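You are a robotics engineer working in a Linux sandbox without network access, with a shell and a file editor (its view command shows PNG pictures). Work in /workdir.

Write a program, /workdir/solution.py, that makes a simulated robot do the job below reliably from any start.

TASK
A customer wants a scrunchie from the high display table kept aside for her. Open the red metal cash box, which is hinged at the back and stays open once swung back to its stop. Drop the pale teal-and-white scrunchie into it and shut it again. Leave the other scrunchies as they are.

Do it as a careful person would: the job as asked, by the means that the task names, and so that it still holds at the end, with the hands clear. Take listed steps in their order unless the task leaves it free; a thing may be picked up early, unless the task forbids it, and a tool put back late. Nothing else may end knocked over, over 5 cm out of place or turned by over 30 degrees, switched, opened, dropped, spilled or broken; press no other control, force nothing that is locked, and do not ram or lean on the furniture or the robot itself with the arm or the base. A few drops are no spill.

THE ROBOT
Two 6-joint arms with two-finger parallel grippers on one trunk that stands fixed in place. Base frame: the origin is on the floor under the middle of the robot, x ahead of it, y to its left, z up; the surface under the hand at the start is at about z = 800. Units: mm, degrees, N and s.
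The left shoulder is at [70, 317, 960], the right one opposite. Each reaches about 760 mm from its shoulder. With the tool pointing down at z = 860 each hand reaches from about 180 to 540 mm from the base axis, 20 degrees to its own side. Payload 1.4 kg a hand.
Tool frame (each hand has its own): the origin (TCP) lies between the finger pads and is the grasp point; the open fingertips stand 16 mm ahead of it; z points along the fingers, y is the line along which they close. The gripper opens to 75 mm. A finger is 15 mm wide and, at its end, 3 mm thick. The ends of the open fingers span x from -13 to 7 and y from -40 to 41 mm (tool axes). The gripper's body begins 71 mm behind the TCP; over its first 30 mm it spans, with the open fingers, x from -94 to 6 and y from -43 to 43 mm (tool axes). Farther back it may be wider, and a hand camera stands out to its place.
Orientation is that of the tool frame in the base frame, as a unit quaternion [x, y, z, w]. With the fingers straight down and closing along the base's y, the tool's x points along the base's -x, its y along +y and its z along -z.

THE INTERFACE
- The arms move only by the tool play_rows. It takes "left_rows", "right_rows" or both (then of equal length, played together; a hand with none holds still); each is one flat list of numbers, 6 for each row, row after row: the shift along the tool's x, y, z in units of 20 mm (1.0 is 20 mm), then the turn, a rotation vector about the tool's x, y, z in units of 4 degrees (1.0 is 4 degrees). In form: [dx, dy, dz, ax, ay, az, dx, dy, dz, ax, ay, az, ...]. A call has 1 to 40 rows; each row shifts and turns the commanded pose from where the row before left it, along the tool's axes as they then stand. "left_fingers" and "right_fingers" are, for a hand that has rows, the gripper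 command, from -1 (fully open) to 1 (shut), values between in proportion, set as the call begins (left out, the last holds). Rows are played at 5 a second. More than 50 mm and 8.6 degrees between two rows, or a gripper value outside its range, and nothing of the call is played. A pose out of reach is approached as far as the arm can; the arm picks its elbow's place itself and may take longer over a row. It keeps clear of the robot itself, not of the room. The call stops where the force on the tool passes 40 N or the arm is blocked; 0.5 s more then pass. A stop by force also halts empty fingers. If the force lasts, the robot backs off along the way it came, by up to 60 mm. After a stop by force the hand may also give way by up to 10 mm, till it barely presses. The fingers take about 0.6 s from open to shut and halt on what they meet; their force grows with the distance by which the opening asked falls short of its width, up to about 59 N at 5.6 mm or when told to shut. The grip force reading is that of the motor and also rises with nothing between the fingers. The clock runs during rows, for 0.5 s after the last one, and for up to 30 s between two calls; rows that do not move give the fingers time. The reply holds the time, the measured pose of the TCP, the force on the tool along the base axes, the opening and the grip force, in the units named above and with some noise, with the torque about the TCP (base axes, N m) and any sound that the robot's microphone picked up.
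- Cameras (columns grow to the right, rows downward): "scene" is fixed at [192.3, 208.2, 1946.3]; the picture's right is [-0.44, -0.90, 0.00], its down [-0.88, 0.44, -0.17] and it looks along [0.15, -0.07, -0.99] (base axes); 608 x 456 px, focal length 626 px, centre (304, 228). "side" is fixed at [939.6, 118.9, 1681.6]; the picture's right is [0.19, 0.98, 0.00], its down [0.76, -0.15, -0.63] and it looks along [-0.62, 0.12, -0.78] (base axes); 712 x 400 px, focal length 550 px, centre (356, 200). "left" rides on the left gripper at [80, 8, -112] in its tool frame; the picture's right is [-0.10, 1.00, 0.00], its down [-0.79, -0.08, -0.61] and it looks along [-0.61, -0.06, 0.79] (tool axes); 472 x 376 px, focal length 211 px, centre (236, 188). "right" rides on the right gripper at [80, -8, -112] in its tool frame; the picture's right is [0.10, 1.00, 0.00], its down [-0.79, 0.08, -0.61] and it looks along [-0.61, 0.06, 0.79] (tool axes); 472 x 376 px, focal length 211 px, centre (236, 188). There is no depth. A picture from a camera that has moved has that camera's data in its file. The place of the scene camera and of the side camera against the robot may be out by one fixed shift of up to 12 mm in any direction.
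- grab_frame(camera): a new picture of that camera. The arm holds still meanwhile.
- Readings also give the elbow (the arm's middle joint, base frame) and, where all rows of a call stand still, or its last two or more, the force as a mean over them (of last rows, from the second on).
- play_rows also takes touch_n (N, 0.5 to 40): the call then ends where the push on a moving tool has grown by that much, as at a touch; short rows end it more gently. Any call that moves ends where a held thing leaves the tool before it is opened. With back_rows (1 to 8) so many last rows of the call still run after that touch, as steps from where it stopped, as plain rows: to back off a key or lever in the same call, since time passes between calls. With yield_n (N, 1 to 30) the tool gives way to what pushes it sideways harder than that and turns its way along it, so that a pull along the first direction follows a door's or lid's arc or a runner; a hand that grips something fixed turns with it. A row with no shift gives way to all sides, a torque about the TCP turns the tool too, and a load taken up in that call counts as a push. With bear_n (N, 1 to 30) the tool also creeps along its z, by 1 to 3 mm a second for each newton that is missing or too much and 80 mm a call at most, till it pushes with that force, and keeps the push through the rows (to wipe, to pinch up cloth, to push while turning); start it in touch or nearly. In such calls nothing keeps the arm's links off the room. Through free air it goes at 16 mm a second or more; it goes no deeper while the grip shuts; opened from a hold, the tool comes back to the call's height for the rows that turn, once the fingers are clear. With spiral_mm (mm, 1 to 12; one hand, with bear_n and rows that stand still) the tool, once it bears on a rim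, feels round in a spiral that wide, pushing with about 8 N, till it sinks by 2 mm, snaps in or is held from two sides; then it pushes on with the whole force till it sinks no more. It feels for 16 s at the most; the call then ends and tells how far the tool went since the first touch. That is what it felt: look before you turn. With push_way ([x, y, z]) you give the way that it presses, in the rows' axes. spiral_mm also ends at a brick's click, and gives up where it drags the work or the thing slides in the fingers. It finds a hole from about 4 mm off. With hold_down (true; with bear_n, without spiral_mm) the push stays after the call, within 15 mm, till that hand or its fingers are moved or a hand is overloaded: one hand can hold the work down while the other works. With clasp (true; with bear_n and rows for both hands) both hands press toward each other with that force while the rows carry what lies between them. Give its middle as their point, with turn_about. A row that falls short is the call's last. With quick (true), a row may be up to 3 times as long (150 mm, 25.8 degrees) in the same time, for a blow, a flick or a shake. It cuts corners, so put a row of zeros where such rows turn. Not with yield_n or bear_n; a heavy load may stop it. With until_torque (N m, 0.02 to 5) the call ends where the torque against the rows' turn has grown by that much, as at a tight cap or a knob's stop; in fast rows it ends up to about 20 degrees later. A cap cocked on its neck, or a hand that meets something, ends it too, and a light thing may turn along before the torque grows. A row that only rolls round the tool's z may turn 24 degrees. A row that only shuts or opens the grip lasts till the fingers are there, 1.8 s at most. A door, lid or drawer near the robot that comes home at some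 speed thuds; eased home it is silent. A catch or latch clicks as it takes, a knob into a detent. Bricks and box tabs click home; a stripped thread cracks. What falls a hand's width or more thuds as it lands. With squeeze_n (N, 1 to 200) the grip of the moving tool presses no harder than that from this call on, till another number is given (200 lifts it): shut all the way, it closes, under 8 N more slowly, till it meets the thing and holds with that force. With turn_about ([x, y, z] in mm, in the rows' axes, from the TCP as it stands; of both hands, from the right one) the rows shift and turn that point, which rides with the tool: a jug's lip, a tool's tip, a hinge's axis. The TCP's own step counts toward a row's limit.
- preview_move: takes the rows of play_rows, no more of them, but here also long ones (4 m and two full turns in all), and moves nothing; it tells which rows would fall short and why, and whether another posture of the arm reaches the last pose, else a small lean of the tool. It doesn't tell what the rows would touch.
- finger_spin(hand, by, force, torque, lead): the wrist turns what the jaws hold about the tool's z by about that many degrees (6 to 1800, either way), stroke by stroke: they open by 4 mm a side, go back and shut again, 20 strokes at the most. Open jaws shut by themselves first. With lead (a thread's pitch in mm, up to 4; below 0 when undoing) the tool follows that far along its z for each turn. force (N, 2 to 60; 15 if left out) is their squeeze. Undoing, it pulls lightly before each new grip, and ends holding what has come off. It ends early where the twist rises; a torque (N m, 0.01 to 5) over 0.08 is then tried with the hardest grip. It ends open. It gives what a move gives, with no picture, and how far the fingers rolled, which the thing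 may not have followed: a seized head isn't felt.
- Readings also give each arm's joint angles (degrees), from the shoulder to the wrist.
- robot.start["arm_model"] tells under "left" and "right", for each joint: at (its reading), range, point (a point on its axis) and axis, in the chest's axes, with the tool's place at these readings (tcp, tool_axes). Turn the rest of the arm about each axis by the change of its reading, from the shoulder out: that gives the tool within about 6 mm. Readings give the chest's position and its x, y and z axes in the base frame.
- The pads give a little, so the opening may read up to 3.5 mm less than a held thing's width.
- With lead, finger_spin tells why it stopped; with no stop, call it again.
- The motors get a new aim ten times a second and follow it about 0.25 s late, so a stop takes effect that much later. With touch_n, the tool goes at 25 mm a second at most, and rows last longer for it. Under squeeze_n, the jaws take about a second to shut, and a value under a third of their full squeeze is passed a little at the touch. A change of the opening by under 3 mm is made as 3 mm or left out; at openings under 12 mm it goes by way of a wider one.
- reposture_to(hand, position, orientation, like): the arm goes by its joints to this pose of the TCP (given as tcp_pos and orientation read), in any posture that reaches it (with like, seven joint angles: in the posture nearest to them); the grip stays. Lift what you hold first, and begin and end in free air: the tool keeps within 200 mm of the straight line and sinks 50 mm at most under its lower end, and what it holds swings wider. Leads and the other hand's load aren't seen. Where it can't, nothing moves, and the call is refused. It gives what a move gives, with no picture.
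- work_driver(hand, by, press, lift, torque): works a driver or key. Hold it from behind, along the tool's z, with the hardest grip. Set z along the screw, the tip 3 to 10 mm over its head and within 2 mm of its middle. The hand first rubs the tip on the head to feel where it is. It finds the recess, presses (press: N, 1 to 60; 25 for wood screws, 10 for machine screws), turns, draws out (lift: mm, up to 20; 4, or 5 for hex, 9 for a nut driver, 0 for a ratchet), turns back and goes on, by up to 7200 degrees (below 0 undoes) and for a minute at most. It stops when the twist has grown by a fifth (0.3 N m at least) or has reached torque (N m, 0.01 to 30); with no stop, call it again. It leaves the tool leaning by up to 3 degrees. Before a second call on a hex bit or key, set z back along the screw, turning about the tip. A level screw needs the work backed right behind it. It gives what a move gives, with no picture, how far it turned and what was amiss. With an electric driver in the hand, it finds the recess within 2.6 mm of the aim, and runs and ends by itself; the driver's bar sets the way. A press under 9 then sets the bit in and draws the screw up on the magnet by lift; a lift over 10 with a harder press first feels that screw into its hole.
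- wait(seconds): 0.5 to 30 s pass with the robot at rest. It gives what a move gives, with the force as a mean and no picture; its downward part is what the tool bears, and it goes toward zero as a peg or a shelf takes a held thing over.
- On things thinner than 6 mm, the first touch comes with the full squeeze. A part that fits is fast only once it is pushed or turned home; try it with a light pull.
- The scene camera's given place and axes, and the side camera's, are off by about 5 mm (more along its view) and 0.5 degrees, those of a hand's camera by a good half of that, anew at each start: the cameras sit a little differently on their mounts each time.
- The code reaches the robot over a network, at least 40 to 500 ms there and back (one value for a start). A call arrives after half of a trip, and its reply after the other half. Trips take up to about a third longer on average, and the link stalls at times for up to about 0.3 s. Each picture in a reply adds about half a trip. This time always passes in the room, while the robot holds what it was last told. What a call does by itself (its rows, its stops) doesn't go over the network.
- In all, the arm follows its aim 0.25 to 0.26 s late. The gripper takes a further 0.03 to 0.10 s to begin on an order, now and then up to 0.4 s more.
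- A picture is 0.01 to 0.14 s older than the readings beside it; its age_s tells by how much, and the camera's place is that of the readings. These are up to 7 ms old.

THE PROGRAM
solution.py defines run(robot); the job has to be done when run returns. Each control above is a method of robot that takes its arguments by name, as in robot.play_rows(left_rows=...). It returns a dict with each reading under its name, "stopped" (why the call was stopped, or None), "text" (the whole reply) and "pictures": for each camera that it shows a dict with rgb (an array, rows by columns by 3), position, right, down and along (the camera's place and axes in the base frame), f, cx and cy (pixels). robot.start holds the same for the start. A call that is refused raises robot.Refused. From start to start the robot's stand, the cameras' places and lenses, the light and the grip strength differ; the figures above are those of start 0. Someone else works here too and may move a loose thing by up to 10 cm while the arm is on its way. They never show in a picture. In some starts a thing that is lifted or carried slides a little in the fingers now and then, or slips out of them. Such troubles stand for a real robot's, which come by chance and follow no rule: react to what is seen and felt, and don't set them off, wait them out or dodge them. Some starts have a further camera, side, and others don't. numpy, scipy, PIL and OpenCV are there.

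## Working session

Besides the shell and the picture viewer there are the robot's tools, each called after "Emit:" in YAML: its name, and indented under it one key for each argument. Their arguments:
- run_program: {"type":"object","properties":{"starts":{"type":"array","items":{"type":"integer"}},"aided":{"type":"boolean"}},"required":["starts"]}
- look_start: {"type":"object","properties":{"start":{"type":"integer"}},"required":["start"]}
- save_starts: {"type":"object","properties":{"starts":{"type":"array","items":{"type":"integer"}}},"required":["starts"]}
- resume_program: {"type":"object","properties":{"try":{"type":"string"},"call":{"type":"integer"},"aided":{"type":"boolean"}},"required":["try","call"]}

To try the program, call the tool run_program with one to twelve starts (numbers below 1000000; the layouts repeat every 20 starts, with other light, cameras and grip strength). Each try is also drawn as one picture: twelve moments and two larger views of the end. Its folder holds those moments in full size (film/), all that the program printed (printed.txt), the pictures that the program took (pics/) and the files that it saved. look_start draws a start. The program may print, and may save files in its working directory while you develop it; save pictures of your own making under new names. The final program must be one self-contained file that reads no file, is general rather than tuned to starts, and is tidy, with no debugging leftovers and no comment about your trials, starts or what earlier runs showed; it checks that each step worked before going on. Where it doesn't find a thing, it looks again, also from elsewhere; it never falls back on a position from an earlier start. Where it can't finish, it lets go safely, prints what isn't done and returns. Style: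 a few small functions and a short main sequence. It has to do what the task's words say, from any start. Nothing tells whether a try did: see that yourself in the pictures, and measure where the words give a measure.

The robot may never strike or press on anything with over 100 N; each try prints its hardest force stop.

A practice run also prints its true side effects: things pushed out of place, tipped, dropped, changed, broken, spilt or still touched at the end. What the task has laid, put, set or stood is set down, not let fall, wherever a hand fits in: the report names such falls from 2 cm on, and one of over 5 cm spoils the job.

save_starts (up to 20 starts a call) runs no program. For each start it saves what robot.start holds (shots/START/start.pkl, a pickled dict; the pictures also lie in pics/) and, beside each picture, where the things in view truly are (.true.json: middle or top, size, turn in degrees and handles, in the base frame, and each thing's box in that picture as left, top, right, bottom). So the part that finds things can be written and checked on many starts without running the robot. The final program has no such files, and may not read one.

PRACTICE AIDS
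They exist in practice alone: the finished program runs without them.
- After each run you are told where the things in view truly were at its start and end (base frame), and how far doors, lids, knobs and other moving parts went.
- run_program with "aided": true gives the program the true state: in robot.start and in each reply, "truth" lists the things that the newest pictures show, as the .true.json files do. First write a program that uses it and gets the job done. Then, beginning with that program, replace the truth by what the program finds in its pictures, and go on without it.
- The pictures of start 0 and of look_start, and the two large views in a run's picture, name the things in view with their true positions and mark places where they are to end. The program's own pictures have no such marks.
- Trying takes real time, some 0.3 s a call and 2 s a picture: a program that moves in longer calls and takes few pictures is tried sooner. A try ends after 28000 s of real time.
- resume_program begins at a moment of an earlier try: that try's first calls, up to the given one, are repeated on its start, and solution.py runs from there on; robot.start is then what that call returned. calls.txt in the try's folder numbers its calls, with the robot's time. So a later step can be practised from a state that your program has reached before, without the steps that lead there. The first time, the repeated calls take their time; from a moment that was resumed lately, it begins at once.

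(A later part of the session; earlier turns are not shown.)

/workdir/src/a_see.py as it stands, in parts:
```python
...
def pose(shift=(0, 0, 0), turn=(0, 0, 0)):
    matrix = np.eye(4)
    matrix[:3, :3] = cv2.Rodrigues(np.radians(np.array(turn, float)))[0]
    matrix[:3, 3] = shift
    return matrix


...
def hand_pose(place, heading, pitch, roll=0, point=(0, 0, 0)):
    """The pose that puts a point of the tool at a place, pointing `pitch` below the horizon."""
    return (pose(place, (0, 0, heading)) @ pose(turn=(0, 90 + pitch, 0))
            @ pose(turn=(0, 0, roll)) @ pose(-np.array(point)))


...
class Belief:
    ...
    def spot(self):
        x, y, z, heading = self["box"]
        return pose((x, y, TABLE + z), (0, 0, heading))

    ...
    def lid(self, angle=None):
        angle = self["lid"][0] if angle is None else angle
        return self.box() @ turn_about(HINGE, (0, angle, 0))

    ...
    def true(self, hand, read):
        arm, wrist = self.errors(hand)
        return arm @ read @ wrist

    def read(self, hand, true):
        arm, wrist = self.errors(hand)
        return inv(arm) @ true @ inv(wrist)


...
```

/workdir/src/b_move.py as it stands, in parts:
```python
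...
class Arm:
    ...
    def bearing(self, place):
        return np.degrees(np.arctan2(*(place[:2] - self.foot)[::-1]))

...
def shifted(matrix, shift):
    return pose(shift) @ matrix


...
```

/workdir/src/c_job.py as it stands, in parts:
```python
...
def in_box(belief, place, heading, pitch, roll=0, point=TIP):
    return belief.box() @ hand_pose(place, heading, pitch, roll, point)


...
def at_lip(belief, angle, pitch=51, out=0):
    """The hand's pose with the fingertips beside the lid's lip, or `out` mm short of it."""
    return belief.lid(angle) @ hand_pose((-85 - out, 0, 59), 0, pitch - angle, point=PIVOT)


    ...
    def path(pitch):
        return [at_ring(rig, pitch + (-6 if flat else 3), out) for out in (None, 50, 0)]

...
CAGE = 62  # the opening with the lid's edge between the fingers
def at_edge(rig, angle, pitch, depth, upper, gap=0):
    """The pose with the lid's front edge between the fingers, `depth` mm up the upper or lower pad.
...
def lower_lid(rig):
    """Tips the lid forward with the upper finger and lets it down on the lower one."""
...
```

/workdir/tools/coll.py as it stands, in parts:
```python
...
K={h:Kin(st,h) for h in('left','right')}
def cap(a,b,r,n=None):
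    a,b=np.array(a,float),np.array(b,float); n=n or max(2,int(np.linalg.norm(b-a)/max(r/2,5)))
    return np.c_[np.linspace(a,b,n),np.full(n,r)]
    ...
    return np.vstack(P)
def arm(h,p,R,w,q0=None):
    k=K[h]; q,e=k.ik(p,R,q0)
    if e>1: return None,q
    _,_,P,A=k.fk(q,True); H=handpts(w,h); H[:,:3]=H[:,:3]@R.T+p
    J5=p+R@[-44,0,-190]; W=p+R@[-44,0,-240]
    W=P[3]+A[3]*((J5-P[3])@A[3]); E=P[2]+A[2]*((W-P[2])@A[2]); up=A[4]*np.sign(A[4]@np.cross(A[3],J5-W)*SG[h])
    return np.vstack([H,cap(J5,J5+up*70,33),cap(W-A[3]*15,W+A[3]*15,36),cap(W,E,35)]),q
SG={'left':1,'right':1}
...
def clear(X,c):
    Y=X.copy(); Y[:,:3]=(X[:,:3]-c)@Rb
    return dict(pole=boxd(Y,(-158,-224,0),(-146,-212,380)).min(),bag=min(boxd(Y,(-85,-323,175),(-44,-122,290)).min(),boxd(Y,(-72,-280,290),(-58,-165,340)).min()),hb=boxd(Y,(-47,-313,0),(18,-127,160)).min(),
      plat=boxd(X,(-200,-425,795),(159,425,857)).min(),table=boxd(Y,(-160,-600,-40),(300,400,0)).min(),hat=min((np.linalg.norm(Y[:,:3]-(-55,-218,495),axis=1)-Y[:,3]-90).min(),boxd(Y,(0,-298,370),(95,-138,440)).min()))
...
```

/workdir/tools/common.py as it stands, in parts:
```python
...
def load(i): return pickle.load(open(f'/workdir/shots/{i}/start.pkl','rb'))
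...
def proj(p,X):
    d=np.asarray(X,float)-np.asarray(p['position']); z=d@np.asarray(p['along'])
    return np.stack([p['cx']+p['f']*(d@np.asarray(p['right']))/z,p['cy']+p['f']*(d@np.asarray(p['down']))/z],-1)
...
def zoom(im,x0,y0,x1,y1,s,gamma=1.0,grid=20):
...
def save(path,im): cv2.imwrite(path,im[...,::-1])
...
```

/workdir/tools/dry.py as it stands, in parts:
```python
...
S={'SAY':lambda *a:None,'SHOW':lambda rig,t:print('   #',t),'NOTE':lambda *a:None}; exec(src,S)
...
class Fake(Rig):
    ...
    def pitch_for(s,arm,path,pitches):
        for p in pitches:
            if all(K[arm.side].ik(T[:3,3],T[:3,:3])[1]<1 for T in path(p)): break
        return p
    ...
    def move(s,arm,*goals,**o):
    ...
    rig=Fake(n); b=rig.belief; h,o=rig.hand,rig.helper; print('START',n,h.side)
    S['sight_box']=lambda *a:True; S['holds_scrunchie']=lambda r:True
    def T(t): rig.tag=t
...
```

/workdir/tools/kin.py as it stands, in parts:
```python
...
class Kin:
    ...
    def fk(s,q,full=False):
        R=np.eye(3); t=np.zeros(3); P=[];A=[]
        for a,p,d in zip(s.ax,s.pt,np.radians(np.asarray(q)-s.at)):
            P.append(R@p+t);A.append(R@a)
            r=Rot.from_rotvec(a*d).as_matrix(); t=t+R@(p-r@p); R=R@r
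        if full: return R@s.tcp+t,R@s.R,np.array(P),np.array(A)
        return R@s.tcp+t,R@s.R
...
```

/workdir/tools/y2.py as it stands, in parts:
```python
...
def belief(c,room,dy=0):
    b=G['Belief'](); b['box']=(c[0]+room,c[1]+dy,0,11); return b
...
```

```bash
cd /workdir; python3 -c "
import json
d=json.load(open('shots/55/pics/000_scene.true.json'))
for t in d['things']: print({k:v for k,v in t.items() if k not in ('box','handles')})
"; cat runs/068_start55/out.txt | sed -n 1,60p | cut -c1-200
```

```text
{'name': 'scrunchie', 'centre': [736.0, -116.0, 971.0], 'size': [88.0, 84.0, 28.0], 'yaw': -55.0, 'tilt': 1, 'foot_top_z': [957.0, 986.0]}
{'name': 'cash box', 'centre': [545.0, -251.0, 826.0], 'size': [250.0, 168.0, 53.0], 'yaw': -124.0, 'tilt': 0, 'foot_top_z': [800.0, 853.0]}
{'name': 'cash box lid', 'centre': [543.0, -250.0, 876.0], 'moves': 'turns', 'axis': [0.56, 0.83, 0.0], 'pivot': [616.0, -299.0, 854.0], 'now': -0.0, 'shut_open': [0.0, 105.0]}
{'name': 'quilted handbag', 'centre': [410.0, -425.0, 880.0], 'size': [186.0, 64.0, 160.0], 'yaw': 55.0, 'tilt': 0, 'foot_top_z': [800.0, 960.0]}
{'name': 'woven shoulder bag', 'centre': [366.0, -400.0, 1072.0], 'size': [201.0, 41.0, 194.0], 'yaw': 55.0, 'tilt': 0, 'foot_top_z': [975.0, 1169.0]}
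{'name': 'zip pouch', 'centre': [288.0, -572.0, 857.0], 'size': [176.0, 41.0, 115.0], 'yaw': 55.0, 'tilt': 0, 'foot_top_z': [800.0, 915.0]}
{'name': 'scrunchie', 'centre': [729.0, -69.0, 943.0], 'size': [88.0, 84.0, 28.0], 'yaw': -155.0, 'tilt': 0, 'foot_top_z': [929.0, 957.0]}
{'name': 'scrunchie', 'centre': [777.0, -163.0, 943.0], 'size': [88.0, 84.0, 28.0], 'yaw': 55.0, 'tilt': 0, 'foot_top_z': [929.0, 957.0]}
{'name': 'sweater on a hanger', 'centre': [737.0, 559.0, 941.0], 'size': [575.0, 23.0, 747.0], 'yaw': 41.0, 'tilt': 0, 'foot_top_z': [567.0, 1314.0]}
{'name': 'pedestal tray', 'centre': [796.0, -91.0, 873.0], 'size': [268.0, 268.0, 146.0], 'yaw': 55.0, 'tilt': 0, 'foot_top_z': [800.0, 946.0]}
{'name': 'sweater on a hanger', 'centre': [767.0, 525.0, 941.0], 'size': [570.0, 23.0, 747.0], 'yaw': 41.0, 'tilt': 0, 'foot_top_z': [567.0, 1314.0]}
{'name': 'sweater on a hanger', 'centre': [797.0, 490.0, 941.0], 'size': [566.0, 23.0, 746.0], 'yaw': 41.0, 'tilt': 0, 'foot_top_z': [568.0, 1314.0]}
{'name': 'visor', 'centre': [451.0, -673.0, 836.0], 'size': [172.0, 261.0, 72.0], 'yaw': 51.0, 'tilt': 0, 'foot_top_z': [800.0, 872.0]}
  fit0 box scene 0.80 ['1.79+1.00', '1.77+1.00'] sh 1.00 tilt -0.0 lid 0.2/-0.0 err [-10.7  11.9  -0.3  -0.3]
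  fit1 box side 0.49 ['1.14+0.63'] sh 0.65 tilt 0.0 lid 0.3/-0.0 err [-7.2 11.4 -1.  -0.1]
TRY open the cash box
  fit2 box right 0.69 ['1.51+0.95', '0.97+0.10'] sh 0.82 tilt 0.0 lid 0.2/-0.0 err [-2.5  6.  -0.6 -0. ]
  fit3 box right 0.76 [0 4] sh 0.95 tilt -0.0 lid -0.2/-0.0 err [-0.6  7.4  0.  -0.5]
  fit4 box right 0.84 [-4  0] sh 0.95 tilt -0.0 lid -0.5/-0.0 err [-8.6  8.1  1.1 -1.6]
servo [ 3.6  0.7 -0.8] [0. 0. 0.]
pinch 69.8 [-84.1  -0.1  55.8]
tilt [ 7.  -2.3 -2.9]  r [-90.4  -0.2  84.9] F[-4.1 -6.6 -3.9] w69.8 box [-0.  0.  1.] 0.0 0 lid 10.6
foot True 10.6
foot True 10.6
foot True 15.5
slide [-2.1  1.2] -0.4  r [-85.   -0.  101.2] F[ 3.3  6.8 -1.5] w69.6 box [0. 0. 1.] 0.0 0 lid 15.5
  ! 27 right hand would fall short: row 1 (row 1: joint 4 at its end (1 is at the shoulder); short by 5.0 m
  ! 29 right hand would fall short: row 1 (row 1: joint 4 at its end (1 is at the shoulder); short by 77.0 
  ! 30 right hand would fall short: row 1 (row 1: joint 4 at its end (1 is at the shoulder); short by 69.0 
  ! 31 right hand would fall short: row 1 (row 1: the arm can't take that pose from this posture; short by 
  ! 32 right hand would fall short: row 1 (row 1: the arm can't take that pose from this posture; short by 
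  ! 33 right hand would fall short: row 1 (row 1: joint 4 at its end (1 is at the shoulder); short by 42.0 
  ! 34 right hand would fall short: row 1 (row 1: the arm can't take that pose from this posture; short by 
  ! 35 right hand would fall short: row 1 (row 1: the arm can't take that pose from this posture; short by 
  ! 37 right hand would fall short: row 1 (row 1: the arm can't take that pose from this posture; short by 
  ! 38 right hand would fall short: row 1 (row 1: the arm can't take that pose from this posture; short by 
  ! 39 right hand would fall short: row 1 (row 1: the arm can't take that pose from this posture; short by 
  ! 40 right hand would fall short: row 1 (row 1: the arm can't take that pose from this posture; short by 
  ! 41 right hand would fall short: row 1 (row 1: the arm can't take that pose from this posture; short by 
  ! 42 right hand would fall short: row 1 (row 1: the arm can't take that pose from this posture; short by 
  ! 43 right hand would fall short: row 1 (row 1: the arm can't take that pose from this posture; short by 
  ! 44 right hand would fall short: row 1 (row 1: the arm can't take that pose from this posture; short by 
  ! 45 right hand would fall short: row 1 (row 1: the arm can't take that pose from this posture; short by 
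  ! 47 the right forearm leant on something, up to 20 N
  ! 48 the right forearm leant on something, up to 20 N
swing [74, 50, 42]  r [112.2  -3.6 224.4] F[-17.3 -11.8  -7.9] w69.6 box [0. 0. 1.] 1.0 0 lid 98.7
  ! 49 the right forearm leant on something, up to 21 N
  ! 50 the right forearm leant on something, up to 9 N
  ! 51 the right forearm leant on something, up to 5 N
  fit5 box right 0.60 ['1.13+0.00', '1.55+1.00'] sh 0.95 tilt -0.0 lid 105.4/105.0 err [-7.   7.7  1.1  0.3]
TRY put the teal scrunchie into it
  fit6 scr scene 0.65 [-140   16] sh 0.00 [1.] lean [0. 0.]/1 err [  5.2  -3.3 -16.7]
  fit7 scr side 1.19 [  8 -16] sh 0.00 [1.] lean [0. 0.]/1 err [-2.7  2.4  8.2]
  ! 58 right hand would fall short: row 1, 2, 3 (row 1: joint 4 at its end (1 is at the shoulder); short by
  ! 59 right hand would fall short: row 1, 2, 3 (row 1: joint 4 at its end (1 is at the shoulder); short by
  ! 60 right hand would fall short: row 1, 2, 3 (row 1: joint 4 at its end (1 is at the shoulder); short by
  ! 61 right hand would fall short: row 1, 2, 3 (row 1: joint 4 at its end (1 is at the shoulder); short by
  ! 62 right hand would fall short: row 1, 2, 3 (row 1: joint 4 at its end (1 is at the shoulder); short by
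  ! 63 right hand would fall short: row 1, 2, 3 (row 1: joint 4 at its end (1 is at the shoulder); short by
  ! 64 right hand would fall short: row 1, 2, 3 (row 1: the arm can't take that pose from this posture; sho
  ! 65 right hand would fall short: row 1, 2, 3 (row 1: the arm can't take that pose from this posture; sho
  fit8 scr right 0.79 [-28 -16] sh 0.00 [1.] lean [0. 0.]/1 err [ 5.   1.1 15.4]
  fit9 scr right 0.76 [ -4 -12] sh 0.00 [1.] lean [0. 0.]/1 err [ 9.   0.2 16.4]
  fit10 scr right 0.97 0.94 0.88 0.44 0.37 0.91 0.91 0.91 sh 0.94 [3.5] lean [-0.2 -1. ]/1 err [ 7.6 -4.6 14.3]
  ! 71 right hand would fall short: row 1, 2, 3 (row 1: the arm is stretched; short by 48.0 mm and 36.0 deg
  ! 72 right hand would fall short: row 1, 2, 3 (row 1: the arm is stretched; short by 43.0 mm and 31.0 deg
  ! 73 right hand would fall short: row 1, 2, 3 (row 1: the arm is stretched; short by 37.0 mm and 27.0 deg
  ! 74 right hand would fall short: row 1, 2, 3 (row 1: the arm is stretched; short by 32.0 mm and 22.0 deg
  ! 75 right hand would fall short: row 1, 2, 3 (row 1: the arm can't take that pose from this posture; sho
  ! 76 right hand would fall short: row 1, 2, 3 (row 1: the arm is stretched; short by 22.0 mm and 11.0 deg
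  ! 77 right hand would fall short: row 1, 2, 3 (row 1: the arm is stretched; short by 16.0 mm and 6.0 degr
  ! 78 right hand would fall short: row 2, 3 (row 2: the arm is stretched; short by 11.0 mm and 0.0 degrees
pitch 38
```

View /workdir/shots/55/pics/000_side.png

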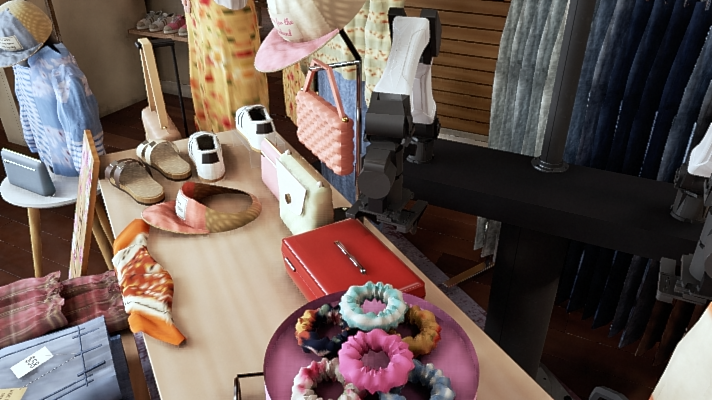

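View /workdir/runs/068_start55/film/04_57s.png

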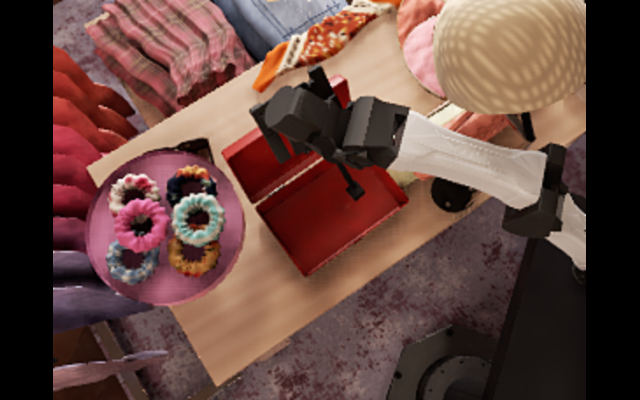

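```bash
cd /workdir; cat tools/common.py; cat tools/kin.py; python3 - <<'E'
import pickle,numpy as np
np.set_printoptions(precision=0,suppress=True,linewidth=200)
for s,cs in ((55,(46,47,48,49,50,51,52)),(75,(68,69,70,71,129,130,131,132))):
    L=pickle.load(open(f'runs/068_start{s}/log.pkl','rb'))
    for c in cs:
        r=L[c]
        if 'right_tcp_pos' in r: print(s,c,np.array(r['right_tcp_pos']),np.array(r['right_elbow']),np.array(r['right_joint angles']),np.array(r['right_ft_force']))
E
python3 - <<'E'
import cv2
a=cv2.imread('/workdir/shots/55/pics/000_side.png')[0:260,230:450]
b=cv2.imread('/workdir/shots/55/pics/000_scene.png')
a=cv2.resize(a,None,fx=4,fy=4,interpolation=cv2.INTER_CUBIC)
cv2.imwrite('/workdir/view/stand.png',a)
E
```

```text
import pickle, json, glob, numpy as np, cv2
def load(i): return pickle.load(open(f'/workdir/shots/{i}/start.pkl','rb'))
def truth(i):
    T={}
    for f in glob.glob(f'/workdir/shots/{i}/pics/*.true.json'):
        for t in json.load(open(f))['things']: T[(t['name'],tuple(t['centre']))]=t
    return list(T.values())
def proj(p,X):
    d=np.asarray(X,float)-np.asarray(p['position']); z=d@np.asarray(p['along'])
    return np.stack([p['cx']+p['f']*(d@np.asarray(p['right']))/z,p['cy']+p['f']*(d@np.asarray(p['down']))/z],-1)
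def ray(p,u,v):
    d=np.asarray(p['along'])+np.asarray(p['right'])*(u-p['cx'])/p['f']+np.asarray(p['down'])*(v-p['cy'])/p['f']; return d/np.linalg.norm(d)
def crop(p,X,r=170,size=500):
    u,v=proj(p,X); z=(np.asarray(X)-p['position'])@p['along']; h=r*p['f']/z
    s=size/2/h
    M=np.array([[s,0,size/2-s*u],[0,s,size/2-s*v]])
    return cv2.warpAffine(p['rgb'],M,(size,size),flags=cv2.INTER_CUBIC)
def loadpic(path):
    p=json.load(open(path.replace('.png','.json')))
    for k in('position','right','down','along'): p[k]=np.array(p[k])
    p['rgb']=cv2.imread(path)[...,::-1].copy(); return p
def zoom(im,x0,y0,x1,y1,s,gamma=1.0,grid=20):
    M=np.array([[s,0,-s*x0],[0,s,-s*y0]],float)
    o=cv2.warpAffine(im,M,(int((x1-x0)*s),int((y1-y0)*s)),flags=cv2.INTER_CUBIC)
    o=(255*(o/255.)**gamma).astype(np.uint8)
    if grid:
        for x in range((x0+grid-1)//grid*grid,x1,grid):
            cv2.line(o,(int((x-x0)*s),0),(int((x-x0)*s),8),(0,255,255),1); cv2.putText(o,str(x),(int((x-x0)*s)-10,20),0,0.4,(0,255,255),1)
        for y in range((y0+grid-1)//grid*grid,y1,grid):
            cv2.line(o,(0,int((y-y0)*s)),(8,int((y-y0)*s)),(0,255,255),1); cv2.putText(o,str(y),(10,int((y-y0)*s)+4),0,0.4,(0,255,255),1)
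    return o
def save(path,im): cv2.imwrite(path,im[...,::-1])
def boxc(i): return np.array([t for t in truth(i) if t['name']=='cash box'][0]['centre'][:2]+[800.])
def teal(i): return boxc(i)+[40,230.5,171]
import os
STARTS=[i for i in range(200) if os.path.exists(f'/workdir/shots/{i}/start.pkl')]
import numpy as np
from scipy.spatial.transform import Rotation as Rot
from scipy.optimize import least_squares
class Kin:
    def __init__(s,start,hand='left'):
        m=start['arm_model'][hand]; s.idx=[0,1,3,4,5,6]
        s.at=np.array(m['at'])[s.idx]; s.rng=np.array(m['range'])[s.idx]
        s.pt=np.array(m['point'])[s.idx]+start['chest position']; s.ax=np.array(m['axis'])[s.idx]
        s.ax/=np.linalg.norm(s.ax,axis=1)[:,None]
        s.tcp=np.array(m['tcp'])+start['chest position']; s.R=Rot.from_matrix(np.array(m['tool_axes']).T).as_matrix()
    def fk(s,q,full=False):
        R=np.eye(3); t=np.zeros(3); P=[];A=[]
        for a,p,d in zip(s.ax,s.pt,np.radians(np.asarray(q)-s.at)):
            P.append(R@p+t);A.append(R@a)
            r=Rot.from_rotvec(a*d).as_matrix(); t=t+R@(p-r@p); R=R@r
        if full: return R@s.tcp+t,R@s.R,np.array(P),np.array(A)
        return R@s.tcp+t,R@s.R
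    def ik(s,p,R,q0=None):
        q0=s.at if q0 is None else q0
        def res(q):
            a,b=s.fk(q); return np.r_[a-p,200*Rot.from_matrix(b@R.T).as_rotvec()]
        r=least_squares(res,np.clip(q0,s.rng[:,0]+1e-3,s.rng[:,1]-1e-3),bounds=(s.rng[:,0],s.rng[:,1]))
        return r.x,np.linalg.norm(r.fun)
def tool(yaw,pitch,roll):
    """yaw: heading, pitch: below horizontal (90 = down), roll about tool z"""
    R0=np.array([[-1,0,0],[0,1,0],[0,0,-1.]])
    return Rot.from_euler('z',yaw,degrees=True).as_matrix()@Rot.from_euler('y',pitch-90,degrees=True).as_matrix()@R0@Rot.from_euler('z',roll,degrees=True).as_matrix()
55 47 [ 630. -306. 1043.] [ 258. -280. 1154.] [  6.  43.   0.  42.  52. 119.  27.] [-21.   0.  -7.]
55 48 [ 630. -306. 1043.] [ 258. -280. 1154.] [  6.  43.   0.  42.  52. 119.  27.] [-21.  -0.  -8.]
55 49 [ 631. -306. 1045.] [ 258. -279. 1154.] [  6.  43.   0.  42.  52. 120.  27.] [8. 2. 3.]
55 50 [ 631. -305. 1045.] [ 258. -279. 1154.] [  6.  43.   0.  42.  52. 120.  28.] [0. 0. 0.]
55 51 [ 591. -278. 1053.] [ 222. -272. 1181.] [ 10.  33.   0.  55.  51. 122.  31.] [5. 1. 1.]
55 52 [ 490. -189. 1007.] [ 208. -254. 1187.] [ 17.  31.   0.  59.  73. 109.  48.] [10.  3.  5.]
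75 69 [ 632. -298. 1064.] [ 259. -278. 1152.] [  6.  43.   0.  37.  55. 119.  30.] [-3.  0. -1.]
75 70 [ 631. -298. 1061.] [ 259. -278. 1153.] [  6.  43.   0.  38.  54. 119.  30.] [-2. -1. -1.]
75 71 [ 632. -298. 1063.] [ 260. -278. 1152.] [  6.  43.   0.  37.  54. 119.  30.] [3. 1. 2.]
75 130 [ 700. -286.  993.] [ 300. -271. 1104.] [  7.  57.   0.  32.  45.  98. -59.] [9. 1. 2.]
75 131 [ 624. -232. 1000.] [ 254. -258. 1154.] [ 12.  43.   0.  50.  50.  97. -50.] [8. 2. 3.]
75 132 [ 542. -171.  900.] [ 187. -236. 1194.] [ 27.  28.   0. 105.   3. 115. -47.] [-0.  0. -0.]
```

View /workdir/view/stand.png

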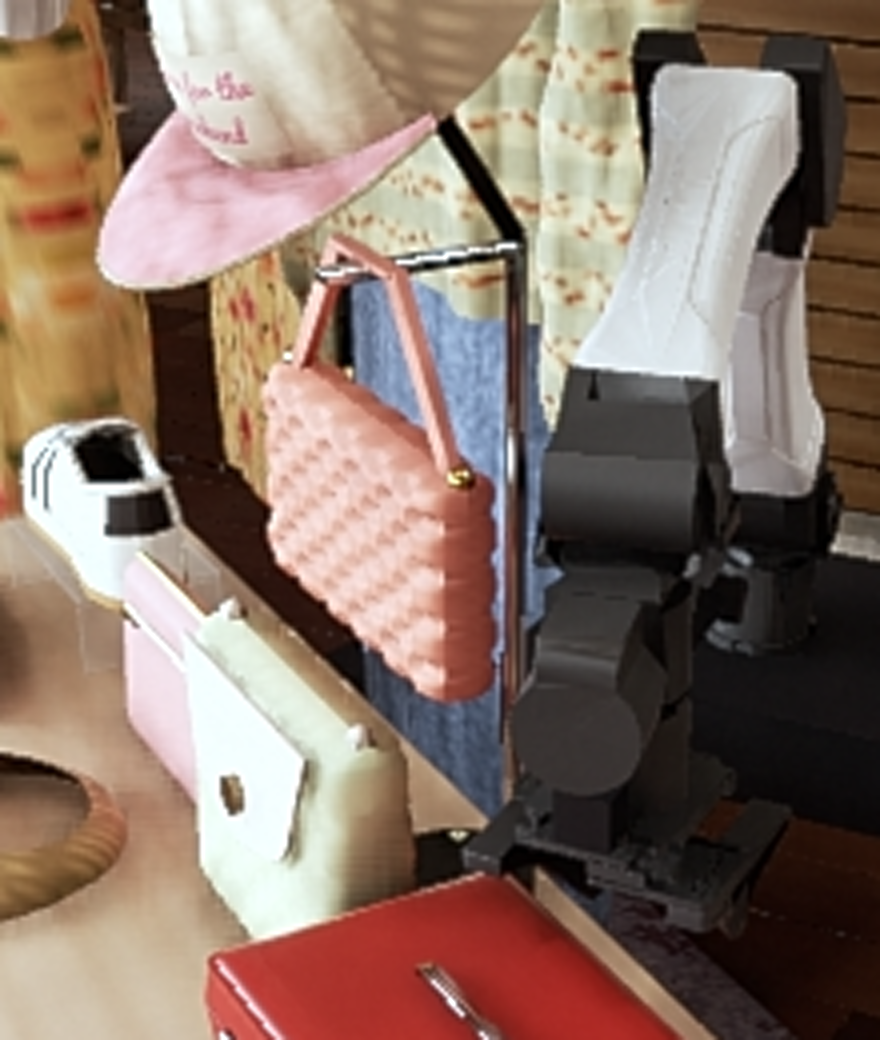

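```bash
cd /workdir/tools; python3 - <<'E'
import re
s=open('coll.py').read()
s=s.replace("cap(W,E,35)]),q","cap(W,E,35),elbow(P,A,E)]),q")
s=s.replace("def arm(h,p,R,w,q0=None):","""def elbow(P,A,E):
    u=np.cross(A[2],[0,0,1.]); u/=np.linalg.norm(u); v=np.cross(A[2],u)
    return np.array([[*(E+A[2]*s*EW+ER*(np.cos(a)*u+np.sin(a)*v)),4] for s in(-1,1) for a in np.arange(16)*np.pi/8])
EW,ER=42,32
def arm(h,p,R,w,q0=None):""")
open('coll.py','w').write(s)
E
cat > /tmp/t_el.py <<'E'
import sys; sys.path.insert(0,'/workdir/tools')
import coll,pickle
from coll import *
coll.Rb=Rot.from_euler('z',-34,degrees=True).as_matrix(); c=np.array([545,-251,800.])
for s,cs in ((55,(47,50,51)),(75,(69,130,131))):
    L=pickle.load(open(f'/workdir/runs/068_start{s}/log.pkl','rb'))
    for k in cs:
        r=L[k]; q=np.array(r['right_joint angles'])[[0,1,3,4,5,6]]
        p,R=K['right'].fk(q); A,q=coll.arm('right',p,R,60,q)
        print(s,k,q,{k:round(v) for k,v in coll.clear(A,c).items()}, A[-32:,:3].mean(0))
st=load(55)
print(st['arm_model']['right']['point'])
# pole top by triangulation in the side picture and others
p=st['pictures']['side']
for z in (800,1000,1150,1170,1190):
    X=c+coll.Rb@[-152,-218,z-800]; print(z,X,proj(p,X))
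E
python3 /tmp/t_el.py
```

```text
55 47 [  6.  43.  42.  52. 119.  27.] {'pole': 27, 'bag': 72, 'hb': 135, 'plat': 275, 'table': 228, 'hat': 49} [ 257. -269. 1154.]
55 50 [  6.  43.  42.  52. 120.  28.] {'pole': 29, 'bag': 74, 'hb': 137, 'plat': 275, 'table': 230, 'hat': 52} [ 257. -267. 1154.]
55 51 [ 10.  33.  55.  51. 122.  31.] {'pole': 53, 'bag': 77, 'hb': 132, 'plat': 293, 'table': 238, 'hat': 58} [ 220. -259. 1181.]
75 69 [  6.  43.  37.  55. 119.  30.] {'pole': 30, 'bag': 79, 'hb': 153, 'plat': 274, 'table': 247, 'hat': 48} [ 258. -266. 1152.]
75 130 [  7.  57.  32.  45.  98. -59.] {'pole': 24, 'bag': 28, 'hb': 121, 'plat': 246, 'table': 158, 'hat': 84} [ 299. -268. 1104.]
75 131 [ 12.  43.  50.  50.  97. -50.] {'pole': 44, 'bag': 67, 'hb': 113, 'plat': 274, 'table': 169, 'hat': 82} [ 254. -255. 1154.]
[[60.0, -300.0, -40.9], [79.6, -295.9, 0.0], [79.6, -295.9, 0.0], [197.6, -271.4, 234.9], [431.7, -222.8, 154.5], [470.6, -214.7, 80.7], [432.1, -222.9, 45.2]]
800 [ 297. -347.  800.] [358. 218.]
1000 [ 297. -347. 1000.] [358. 137.]
1150 [ 297. -347. 1150.] [358.  67.]
1170 [ 297. -347. 1170.] [358.  56.]
1190 [ 297. -347. 1190.] [358.  46.]
```

```bash
cd /workdir; sed -n 45,53p runs/068_start55/calls.txt | cut -c1-150; cat > /tmp/t_ov.py <<'E'
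import sys; sys.path.insert(0,'/workdir/tools')
from common import *
st=load(55); p=st['pictures']['scene']
im=cv2.imread('/workdir/runs/068_start55/film/04_57s.png')[...,::-1]
print(im.shape)
s=400/456
im=cv2.resize(im[:,53:587],(608,456),interpolation=cv2.INTER_CUBIC)
out=[]
for I in (im,p['rgb']):
    o=zoom(I,360,20,608,330,3,0.7,0)
    for name,X in dict(pole=(297,-347,1160),base=(297,-347,800),elbow=(258,-280,1154),e0=st['right_elbow']).items():
        u,v=(proj(p,X)-(360,20))*3; cv2.circle(o,(int(u),int(v)),5,(0,255,0),-1); cv2.putText(o,name,(int(u)+6,int(v)),0,0.6,(0,255,0),2)
    out.append(o)
save('/workdir/view/ov.png',np.hstack(out))
E
python3 /tmp/t_ov.py
```

```text
45 43.2 s preview_move
46 43.5 s preview_move
47 52.2 s play_rows
48 53.2 s play_rows
49 54.5 s play_rows
50 57.3 s play_rows
51 59.0 s play_rows
52 61.0 s play_rows
53 61.2 s grab_frame
(400, 640, 3)
```

View /workdir/view/ov.png

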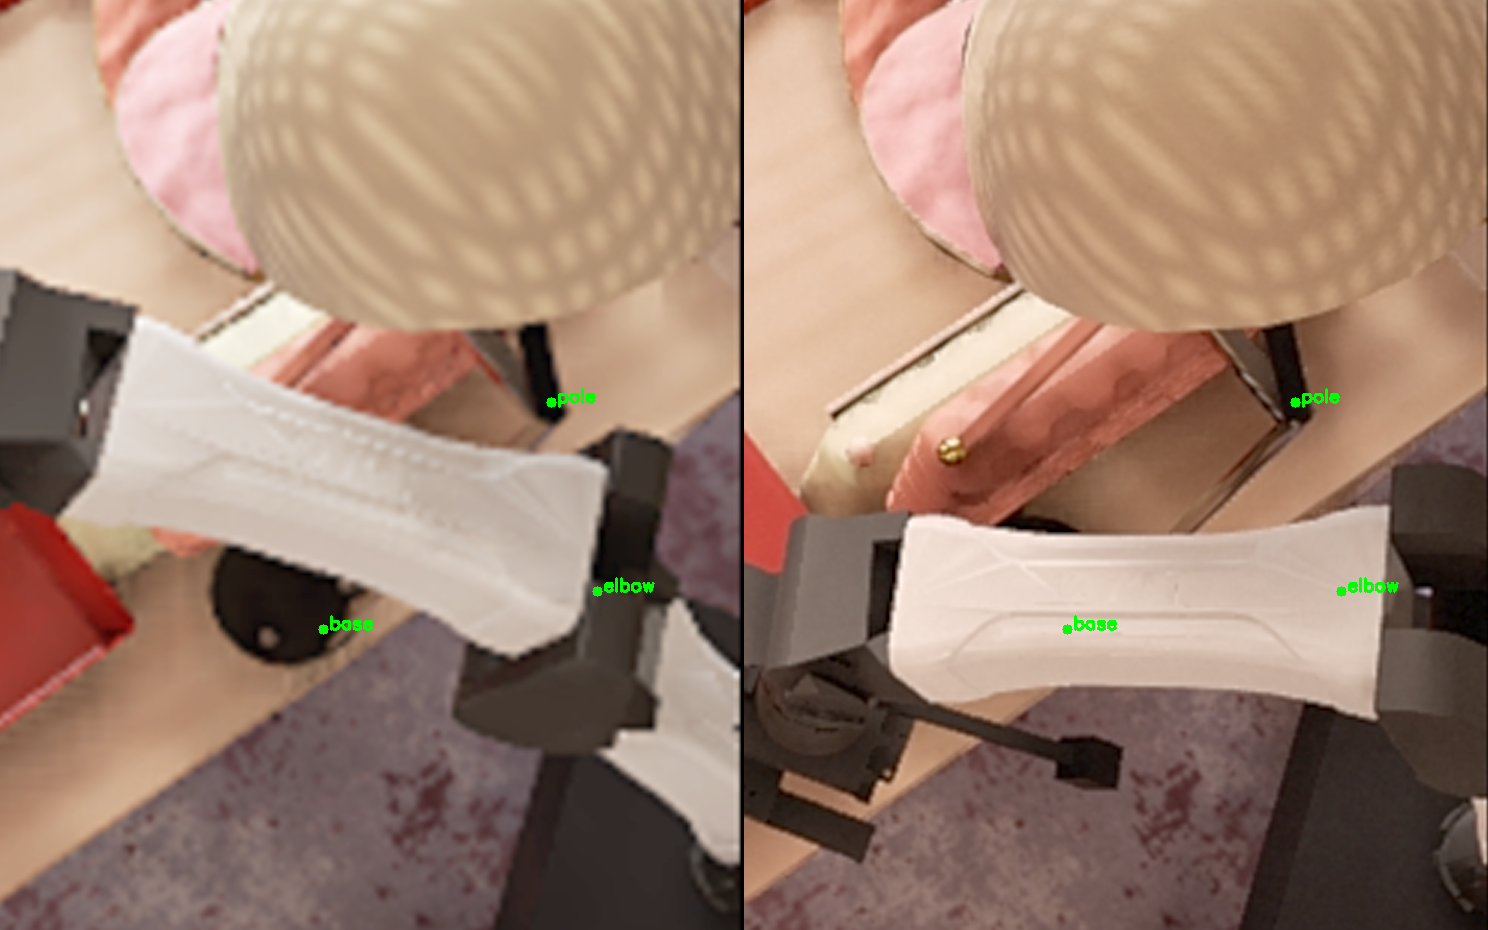

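```bash
cd /workdir/tools; sed -i 's/elbow(P,A,E)\]),q/elbow(P,A,P[2])]),q/; s/EW,ER=42,32/EW,ER=62,34/' coll.py; sed -i 's/pole=boxd(Y,(-158,-224,0),(-146,-212,380))/pole=boxd(Y,(-158,-224,0),(-146,-212,375))/' coll.py; python3 /tmp/t_el.py | head -6
cat > /tmp/t_sw.py <<'E'
import sys; sys.path.insert(0,'/workdir/tools'); sys.argv=sys.argv[:1]
from dry import *
rig=Fake(55); b=rig.belief
def ev(T,w=70):
    A,q=coll.arm('right',T[:3,3],T[:3,:3],w)
    if A is None: return '   --   '
    d=coll.clear(A,rig.c); return f"{d['pole']:4.0f}/{min(d['bag'],d['hat']):3.0f}"
print('swing: rows angle, cols pitch',list(range(58,17,-4)))
for a in (60,70,80,85,90,95,100,105):
    print(a,' '.join(ev(at_lip(b,a,p)) for p in range(58,17,-4)))
print('cage at stop; cols pitch',list(range(60,19,-5)))
for depth in (-25,25):
  for a in (105,95,85):
    print(depth,a,' '.join(ev(at_edge(rig,a,p,depth,True,10),62) for p in range(60,19,-5)))
E
python3 /tmp/t_sw.py
```

```text
55 47 [  6.  43.  42.  52. 119.  27.] {'pole': -4, 'bag': 72, 'hb': 135, 'plat': 273, 'table': 228, 'hat': 49} [ 259. -280. 1154.]
55 50 [  6.  43.  42.  52. 120.  28.] {'pole': -2, 'bag': 74, 'hb': 137, 'plat': 273, 'table': 230, 'hat': 52} [ 258. -279. 1154.]
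55 51 [ 10.  33.  55.  51. 122.  31.] {'pole': 27, 'bag': 77, 'hb': 132, 'plat': 291, 'table': 238, 'hat': 58} [ 222. -272. 1181.]
75 69 [  6.  43.  37.  55. 119.  30.] {'pole': 0, 'bag': 79, 'hb': 153, 'plat': 272, 'table': 247, 'hat': 48} [ 260. -278. 1152.]
75 130 [  7.  57.  32.  45.  98. -59.] {'pole': 0, 'bag': 28, 'hb': 121, 'plat': 243, 'table': 158, 'hat': 84} [ 300. -271. 1104.]
75 131 [ 12.  43.  50.  50.  97. -50.] {'pole': 21, 'bag': 67, 'hb': 113, 'plat': 271, 'table': 169, 'hat': 75} [ 254. -258. 1154.]
swing: rows angle, cols pitch [58, 54, 50, 46, 42, 38, 34, 30, 26, 22, 18]
60   21/ 57   36/ 57   49/ 57   61/ 57   72/ 57   81/ 57   90/ 57   94/ 57   97/ 57  100/ 57  104/ 57
70    7/ 54   12/ 55   27/ 58   41/ 58   54/ 58   65/ 57   75/ 57   82/ 57   86/ 57   89/ 57   91/ 57
80    --       3/ 44    4/ 52   17/ 54   32/ 59   45/ 65   57/ 64   66/ 63   74/ 62   76/ 62   79/ 61
85    --       --      -0/ 52    5/ 51   20/ 55   35/ 60   46/ 67   57/ 71   65/ 69   71/ 68   73/ 67
90    --       --       --      -1/ 51    9/ 52   23/ 56   36/ 62   47/ 69   55/ 77   62/ 76   67/ 66
95    --       --       --      -2/ 53   -3/ 51   11/ 54   24/ 59   36/ 65   45/ 72   52/ 73   57/ 62
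100    --       --       --       --      -4/ 52    0/ 53   13/ 57   25/ 62   35/ 69   42/ 71   47/ 59
105    --       --       --       --      -4/ 46   -4/ 54    3/ 56   14/ 60   24/ 67   32/ 63   37/ 57
cage at stop; cols pitch [60, 55, 50, 45, 40, 35, 30, 25, 20]
-25 105    --       --      10/ 65   13/ 72   17/ 72   23/ 74   28/ 70   31/ 66   31/ 64
-25 95    --      14/ 56   18/ 73   23/ 67   32/ 62   41/ 57   46/ 53   48/ 51   48/ 48
-25 85    --      23/ 62   29/ 54   40/ 47   50/ 42   58/ 39   62/ 37   64/ 36   64/ 35
25 105    --       --       --       9/ 41   11/ 47   12/ 49   15/ 48   16/ 48   17/ 47
25 95    --       --      13/ 56   16/ 64   18/ 67   21/ 67   23/ 65   24/ 63   25/ 62
25 85    --      19/ 68   22/ 77   25/ 76   28/ 77   31/ 75   34/ 73   36/ 72   36/ 71
```

```bash
cd /workdir; grep -h "^swing" runs/06[0-7]_*/out.txt runs/05[6-9]_*/out.txt 2>/dev/null | cut -c1-140 | sed -E 's/ +/ /g' | head -40
cat > /tmp/t_sw2.py <<'E'
import sys; sys.path.insert(0,'/workdir/tools'); sys.argv=sys.argv[:1]
from dry import *
for n in (55,0,1,2,3,4):
    rig=Fake(n); b=rig.belief; print(n,b['box'])
    for m in (0,15,30,45):
        sp=b.spot()[:3,0]*m
        print('  ',m,[rig.pitch_for(rig.hand,lambda p:[shifted(at_lip(b,a+2,p+2),sp)],range(78,20,-2)) for a in (45,60,70,85,95,105)], 'cage',rig.pitch_for(rig.hand,lambda p:[shifted(at_edge(rig,105,p,d,True,10),sp) for d in(-25,25)],range(70,20,-5)))
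E
python3 /tmp/t_sw2.py; sed -n 60,100p runs/068_start75/out.txt | grep -v "fall short" | cut -c1-170
```

```text
swing 70 64 l [120. 3.9 220.8] F[-3.6 2.8 -0.6] w69.8 box [9.6 2.2 1. ] 1.0 0 lid 102.3
swing 70 58 l [129.3 -3.9 222.3] F[ 3.2 -3.1 5.3] w69.5 box [ 9. -0.9 1. ] -1.0 0 lid 105.0
swing 64 52 l [128.6 -0.4 218.2] F[-4. 1.3 -0.5] w69.7 box [-1. 0.2 1. ] 0.0 1 lid 105.0
swing 64 52 l [129.5 2.5 220.4] F[ 4.1 -1.4 5.2] w69.6 box [-0.2 -1. 1. ] 1.0 1 lid 105.0
swing 70 58 l [128.6 2.1 219.1] F[ 4.3 -0.7 3.8] w70.0 box [ 6.8 -1.5 1. ] 2.0 0 lid 104.8
swing 70 64 l [126.7 0.5 219.4] F[-6.8 3.4 -2.7] w69.6 box [11.8 2.4 1. ] 1.0 0 lid 105.0
swing 70 64 l [129.3 8. 218.9] F[-6.1 6. -4. ] w69.6 box [-0.6 2.2 1. ] 2.0 0 lid 104.6
swing 70 58 l [128.5 0.5 221.2] F[ 3.7 -1.6 5.2] w69.5 box [ 9. -0.9 1. ] 1.0 0 lid 105.0
swing 64 52 l [127. -0.8 215.8] F[-3.5 -0.2 -1.6] w11.3 box [-1. 0.2 2. ] 0.0 1 lid 105.0
swing 64 52 l [126.9 2.7 216.5] F[-6.5 2.3 -2.7] w44.8 box [0. 0. 2.] 2.0 1 lid 105.0
swing 70 58 l [129.6 2.7 214.9] F[0.8 0.4 1.4] w69.6 box [9.2 0.1 1. ] 1.0 0 lid 105.0
swing 70 64 l [128.5 4.9 220.2] F[1.7 0.8 3. ] w69.6 box [11.6 1.8 1. ] 1.0 0 lid 104.5
swing 64 52 l [128.9 -0.3 218.3] F[ 2.1 -0.4 3.5] w69.7 box [0. 0. 2.] 0.0 1 lid 105.0
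swing 64 52 l [130.2 0.9 218.7] F[ 4.6 -1.6 4.6] w69.4 box [0. 0. 4.] 0.0 2 lid 105.0
swing 64 52 l [121.4 0.7 217.4] F[ 2.7 -1.2 0.9] w46.6 box [-2. 0.4 1. ] 0.0 0 lid 105.0
swing 70 58 l [130.3 3.6 218. ] F[1.8 0.2 1.9] w69.6 box [ 9. -0.8 1. ] 2.0 0 lid 104.4
swing 64 58 l [124. 1.2 220. ] F[-7.5 2.3 -3. ] w69.4 box [-1. 0.2 1. ] 0.0 0 lid 105.0
swing 64 52 l [128.3 -0.4 216.7] F[ 3.7 -1. 3.8] w69.2 box [0.2 1. 2. ] -1.0 1 lid 105.0
swing 70 64 l [116.4 1.5 216.1] F[-2.2 1.5 3.4] w69.6 box [-12.6 3.4 1. ] -2.0 1 lid 105.0
swing 64 52 l [108.5 -1.9 205.2] F[ 4.9 -1.7 3.1] w28.5 box [-8.2 10.7 1. ] 1.0 0 lid 105.0
swing 64 58 l [124.9 0.5 219.8] F[-2.4 1.5 0.3] w69.7 box [ 8. -0.5 1. ] 0.0 0 lid 102.3
swing 76 70 l [131.8 5. 212.3] F[-4.8 2.3 3.8] w69.4 box [6.7 2.6 1. ] 2.0 1 lid 105.0
swing 64 58 l [126.3 2.1 221.3] F[-7. 3.1 -2.7] w69.4 box [-1.6 2.3 1. ] 2.0 0 lid 105.0
swing 70 58 l [116.8 2.3 216. ] F[-5.5 2.8 -3.1] w18.5 box [0.4 2. 1. ] 2.0 0 lid 105.0
swing 64 58 l [123.7 -0.2 216.4] F[ 4.9 -1.7 3.6] w25.0 box [-1.2 -0.8 1. ] 0.0 0 lid 105.0
swing 70 58 l [128.8 2.2 219.6] F[ 5.6 -1.3 5.8] w69.5 box [-1. 0.2 1. ] 0.0 0 lid 105.0
swing 70 64 l [121.5 4.3 218.5] F[-2.4 3. 1.7] w69.6 box [0.2 1. 1. ] 0.0 0 lid 103.5
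swing 64 52 l [124.2 1.2 216.9] F[-4. 0.4 -1.7] w16.0 box [0. 0. 2.] 0.0 1 lid 105.0
swing 64 58 l [128.4 5.4 220. ] F[-7.7 5.1 -3.7] w69.6 box [10.8 -2. 1. ] 1.0 0 lid 102.8
swing 70 64 l [126.6 6.9 217.3] F[-2.4 1.8 -1.3] w69.6 box [-4.1 -0.2 1. ] 1.0 0 lid 104.6
swing 64 58 l [103.9 1.1 199.2] F[ 6.4 -3. 4.3] w41.3 box [-3.5 -2.4 1. ] 2.0 0 lid 105.0
swing 70 64 l [122.4 4.6 220.9] F[-5.8 3.3 -2.7] w69.8 box [8.6 2.4 1. ] 1.0 0 lid 103.1
swing 64 52 l [107.8 2.4 220.2] F[-3.3 1.3 -2.6] w15.6 box [-2.1 -0.7 1. ] 0.0 0 lid 105.0
swing 64 58 l [119.2 -2.4 215.9] F[-3.5 0.7 -1.5] w21.9 box [ 9.8 -2.1 1. ] 0.0 0 lid 105.0
swing 70 64 l [122.9 12.6 219.1] F[-5.6 5.8 -2.8] w69.6 box [-6.7 -5.2 1. ] 1.0 0 lid 102.8
55 [ 545. -251.    0.  -34.]
   0 [72, 62, 56, 48, 44, 40] cage 45
   15 [70, 60, 54, 46, 40, 38] cage 45
   30 [68, 58, 50, 42, 38, 34] cage 40
   45 [64, 54, 48, 40, 36, 32] cage 35
0 [386. 172.   0.  11.]
   0 [78, 78, 78, 72, 70, 68] cage 70
   15 [78, 78, 78, 72, 68, 64] cage 70
   30 [78, 78, 76, 70, 66, 62] cage 70
   45 [78, 78, 74, 68, 64, 60] cage 70
1 [457. 243.   0.  11.]
   0 [78, 78, 72, 66, 60, 56] cage 70
   15 [78, 76, 70, 64, 58, 54] cage 65
   30 [78, 74, 68, 60, 56, 52] cage 65
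   45 [78, 72, 66, 58, 52, 48] cage 60
2 [422. 208.   0.  11.]
   0 [78, 78, 76, 70, 66, 62] cage 70
   15 [78, 78, 74, 68, 64, 60] cage 70
   30 [78, 78, 72, 66, 62, 56] cage 70
   45 [78, 76, 70, 64, 58, 54] cage 65
3 [386. 172.   0.  11.]
   0 [78, 78, 78, 72, 70, 68] cage 70
   15 [78, 78, 78, 72, 68, 64] cage 70
   30 [78, 78, 76, 70, 66, 62] cage 70
   45 [78, 78, 74, 68, 64, 60] cage 70
4 [457. 243.   0.  11.]
   0 [78, 78, 72, 66, 60, 56] cage 70
   15 [78, 76, 70, 64, 58, 54] cage 65
   30 [78, 74, 68, 60, 56, 52] cage 65
   45 [78, 72, 66, 58, 52, 48] cage 60
  fit11 scr right 0.82 [-36   8] sh 0.00 [1.] lean [0. 0.]/1 err [ 5.4 -0.4 18.5]
  fit12 scr right 0.85 [ 0 -8] sh 0.00 [1.] lean [0. 0.]/1 err [ 7.  -1.4 17.2]
  fit13 scr right 0.92 0.93 0.93 0.53 0.37 0.87 0.91 0.93 sh 0.93 [3.] lean [-1.  -4.7]/1 err [ 5.1 -4.6 20.3]
pitch 38
  fit14 scr right 0.96 0.89 sh 0.89 [2.9] lean [-1.6 -2.6]/1 err [ 3.1 -4.6 18. ]
servo [-1.8 -0.1 -2.8] [0. 0. 0.]
down [1.3 5.3 0.6] [3.3 1.2 2. ]
grip 17.4
  fit15 box right 0.55 ['1.15+1.00'] sh 0.61 tilt -0.0 lid 103.9/105.0 err [ 2.2 -2.5  5.1 -1.8]
laid  r [ 2.6 21.9 44.8] F[-1.2 -0.8  1.8] w13.5 box [ 2.4  1.8 -0. ] -2.0 0 lid 105.0
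  fit16 box right 0.54 ['0.97+0.00', '1.47+1.00'] sh 0.93 tilt -0.0 lid 105.3/105.0 err [ 2.9 -2.1  4.8 -1.3]
in box 0.171 0.001
TRY shut the cash box
  fit17 box right 0.53 ['0.99+0.00', '1.46+1.00'] sh 0.92 tilt -0.0 lid 105.5/105.0 err [ 2.4 -1.6  4.8 -1.1]
  fit18 box right 0.56 ['1.26+1.00'] sh 0.70 tilt -0.0 lid 103.6/105.0 err [ 4.8 -4.5  5.7 -1.5]
  ! 130 the right forearm leant on something, up to 7 N
caged 50 61  r [147.8  65.3 171.3] F[6.7 6.5 2. ] w62.4 box [ 2.4  1.8 -0. ] -2.0 0 lid 105.0
  ! 131 the right forearm leant on something, up to 7 N
tipped  r [ 52.6  63.  178.7] F[5.6 6.7 2.7] w62.4 box [2.4 1.8 1. ] -2.0 0 lid 75.7
low  r [-49.5  58.7  82.4] F[-0.6  0.  -0.2] w62.7 box [2.4 1.8 1. ] -2.0 0 lid 8.2
down  r [-51.3  57.5  75.2] F[-3.6 -6.3  0.4] w62.7 box [3.2 2.4 1. ] -2.0 0 lid 4.9
  ! 135 heard: click
  fit19 box right 0.54 ['1.41+0.96', '0.64+0.04'] sh 0.87 tilt -0.0 lid -0.0/-0.0 err [ 2.8 -1.6  5.8 -1. ]
end  r [-72.8  15.8 183.4] F[1.8 3.4 0.9] w74.7 box [ 1.  2. -0.] -2.0 0 lid -0.0
```

```bash
cd /workdir; cat > /tmp/t_cage.py <<'E'
import sys,io,contextlib,re; sys.path.insert(0,'/workdir/tools'); sys.argv=sys.argv[:1]
from dry import *
from multiprocessing import Pool
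def one(a):
    y,clip,cap=a
    rig=Fake(55); b=rig.belief; b['lid']=105
    def edge(rig, angle, pitch, depth, upper, gap=0):
        e, pad = ((-80, y, 78), CAGE / 2 - gap) if upper else ((-83, y, 53), -CAGE / 2)
        sign, slant = rig.hand.sign, rig.hand.bearing(rig.belief["box"]) - rig.belief["box"][3]
        kept = pose(turn=(0, (slant - np.clip(slant, -clip, clip)) * sign, 0))
        return (rig.belief.lid(angle) @ hand_pose(e, 0, pitch - angle, 90 * sign) @ kept @ pose((-3, -pad * sign, depth - 16)))
    S['at_edge']=edge; S['sight_box']=lambda *a:True
    pf=rig.pitch_for; rig.pitch_for=lambda arm,path,ps: pf(arm,lambda p:[shifted(T,b.spot()[:3,0]*cap) for T in path(p)],ps)
    f=io.StringIO()
    with contextlib.redirect_stdout(f):
        rig.move(rig.hand,in_box(b,(-80,15,190),0,68)); f.truncate(0); lower_lid(rig)
    t=f.getvalue(); best={}
    for k,v in re.findall(r"'(\w+)': (-?\d+)",t): best[k]=min(best.get(k,99),int(v))
    return a,re.findall(r'caged.*',t),best
with Pool(8) as P:
    for r in P.map(one,[(y,c,m) for y in(55,70,85) for c in (22,30,40) for m in(0,25)]): print(*r)
E
nproc; time python3 /tmp/t_cage.py
```

```text
2
(55, 22, 0) ['caged 45 61'] {'pole': 9, 'bag': 36}
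(55, 22, 25) ['caged 40 56'] {'pole': 11, 'bag': 32}
(55, 30, 0) ['caged 40 51'] {'pole': 17, 'bag': 44, 'tray': 44}
(55, 30, 25) ['caged 35 46'] {'pole': 19, 'tray': 37}
(55, 40, 0) ['caged 35 46'] {'pole': 31, 'bag': 35, 'tray': 22, 'UNREACH': -1}
(55, 40, 25) ['caged 35 46'] {'pole': 31, 'bag': 35, 'tray': 22, 'UNREACH': -1}
(70, 22, 0) ['caged 45 56'] {'pole': 12, 'bag': 37}
(70, 22, 25) ['caged 40 51'] {'pole': 15, 'tray': 42}
(70, 30, 0) ['caged 35 51'] {'pole': 23, 'tray': 28}
(70, 30, 25) ['caged 35 46'] {'pole': 23, 'tray': 28}
(70, 40, 0) ['caged 35 46'] {'UNREACH': -1}
(70, 40, 25) ['caged 35 46'] {'UNREACH': -1}
(85, 22, 0) ['caged 40 51'] {'pole': 19, 'tray': 30}
(85, 22, 25) ['caged 35 46'] {'pole': 21, 'tray': 27}
(85, 30, 0) ['caged 35 46'] {'pole': 28, 'bag': 38, 'tray': 21}
(85, 30, 25) ['caged 35 46'] {'pole': 28, 'bag': 38, 'tray': 21}
(85, 40, 0) ['caged 35 46'] {'UNREACH': -1}
(85, 40, 25) ['caged 35 46'] {'UNREACH': -1}
real	0m57.235s
user	1m38.874s
sys	0m0.393s
```

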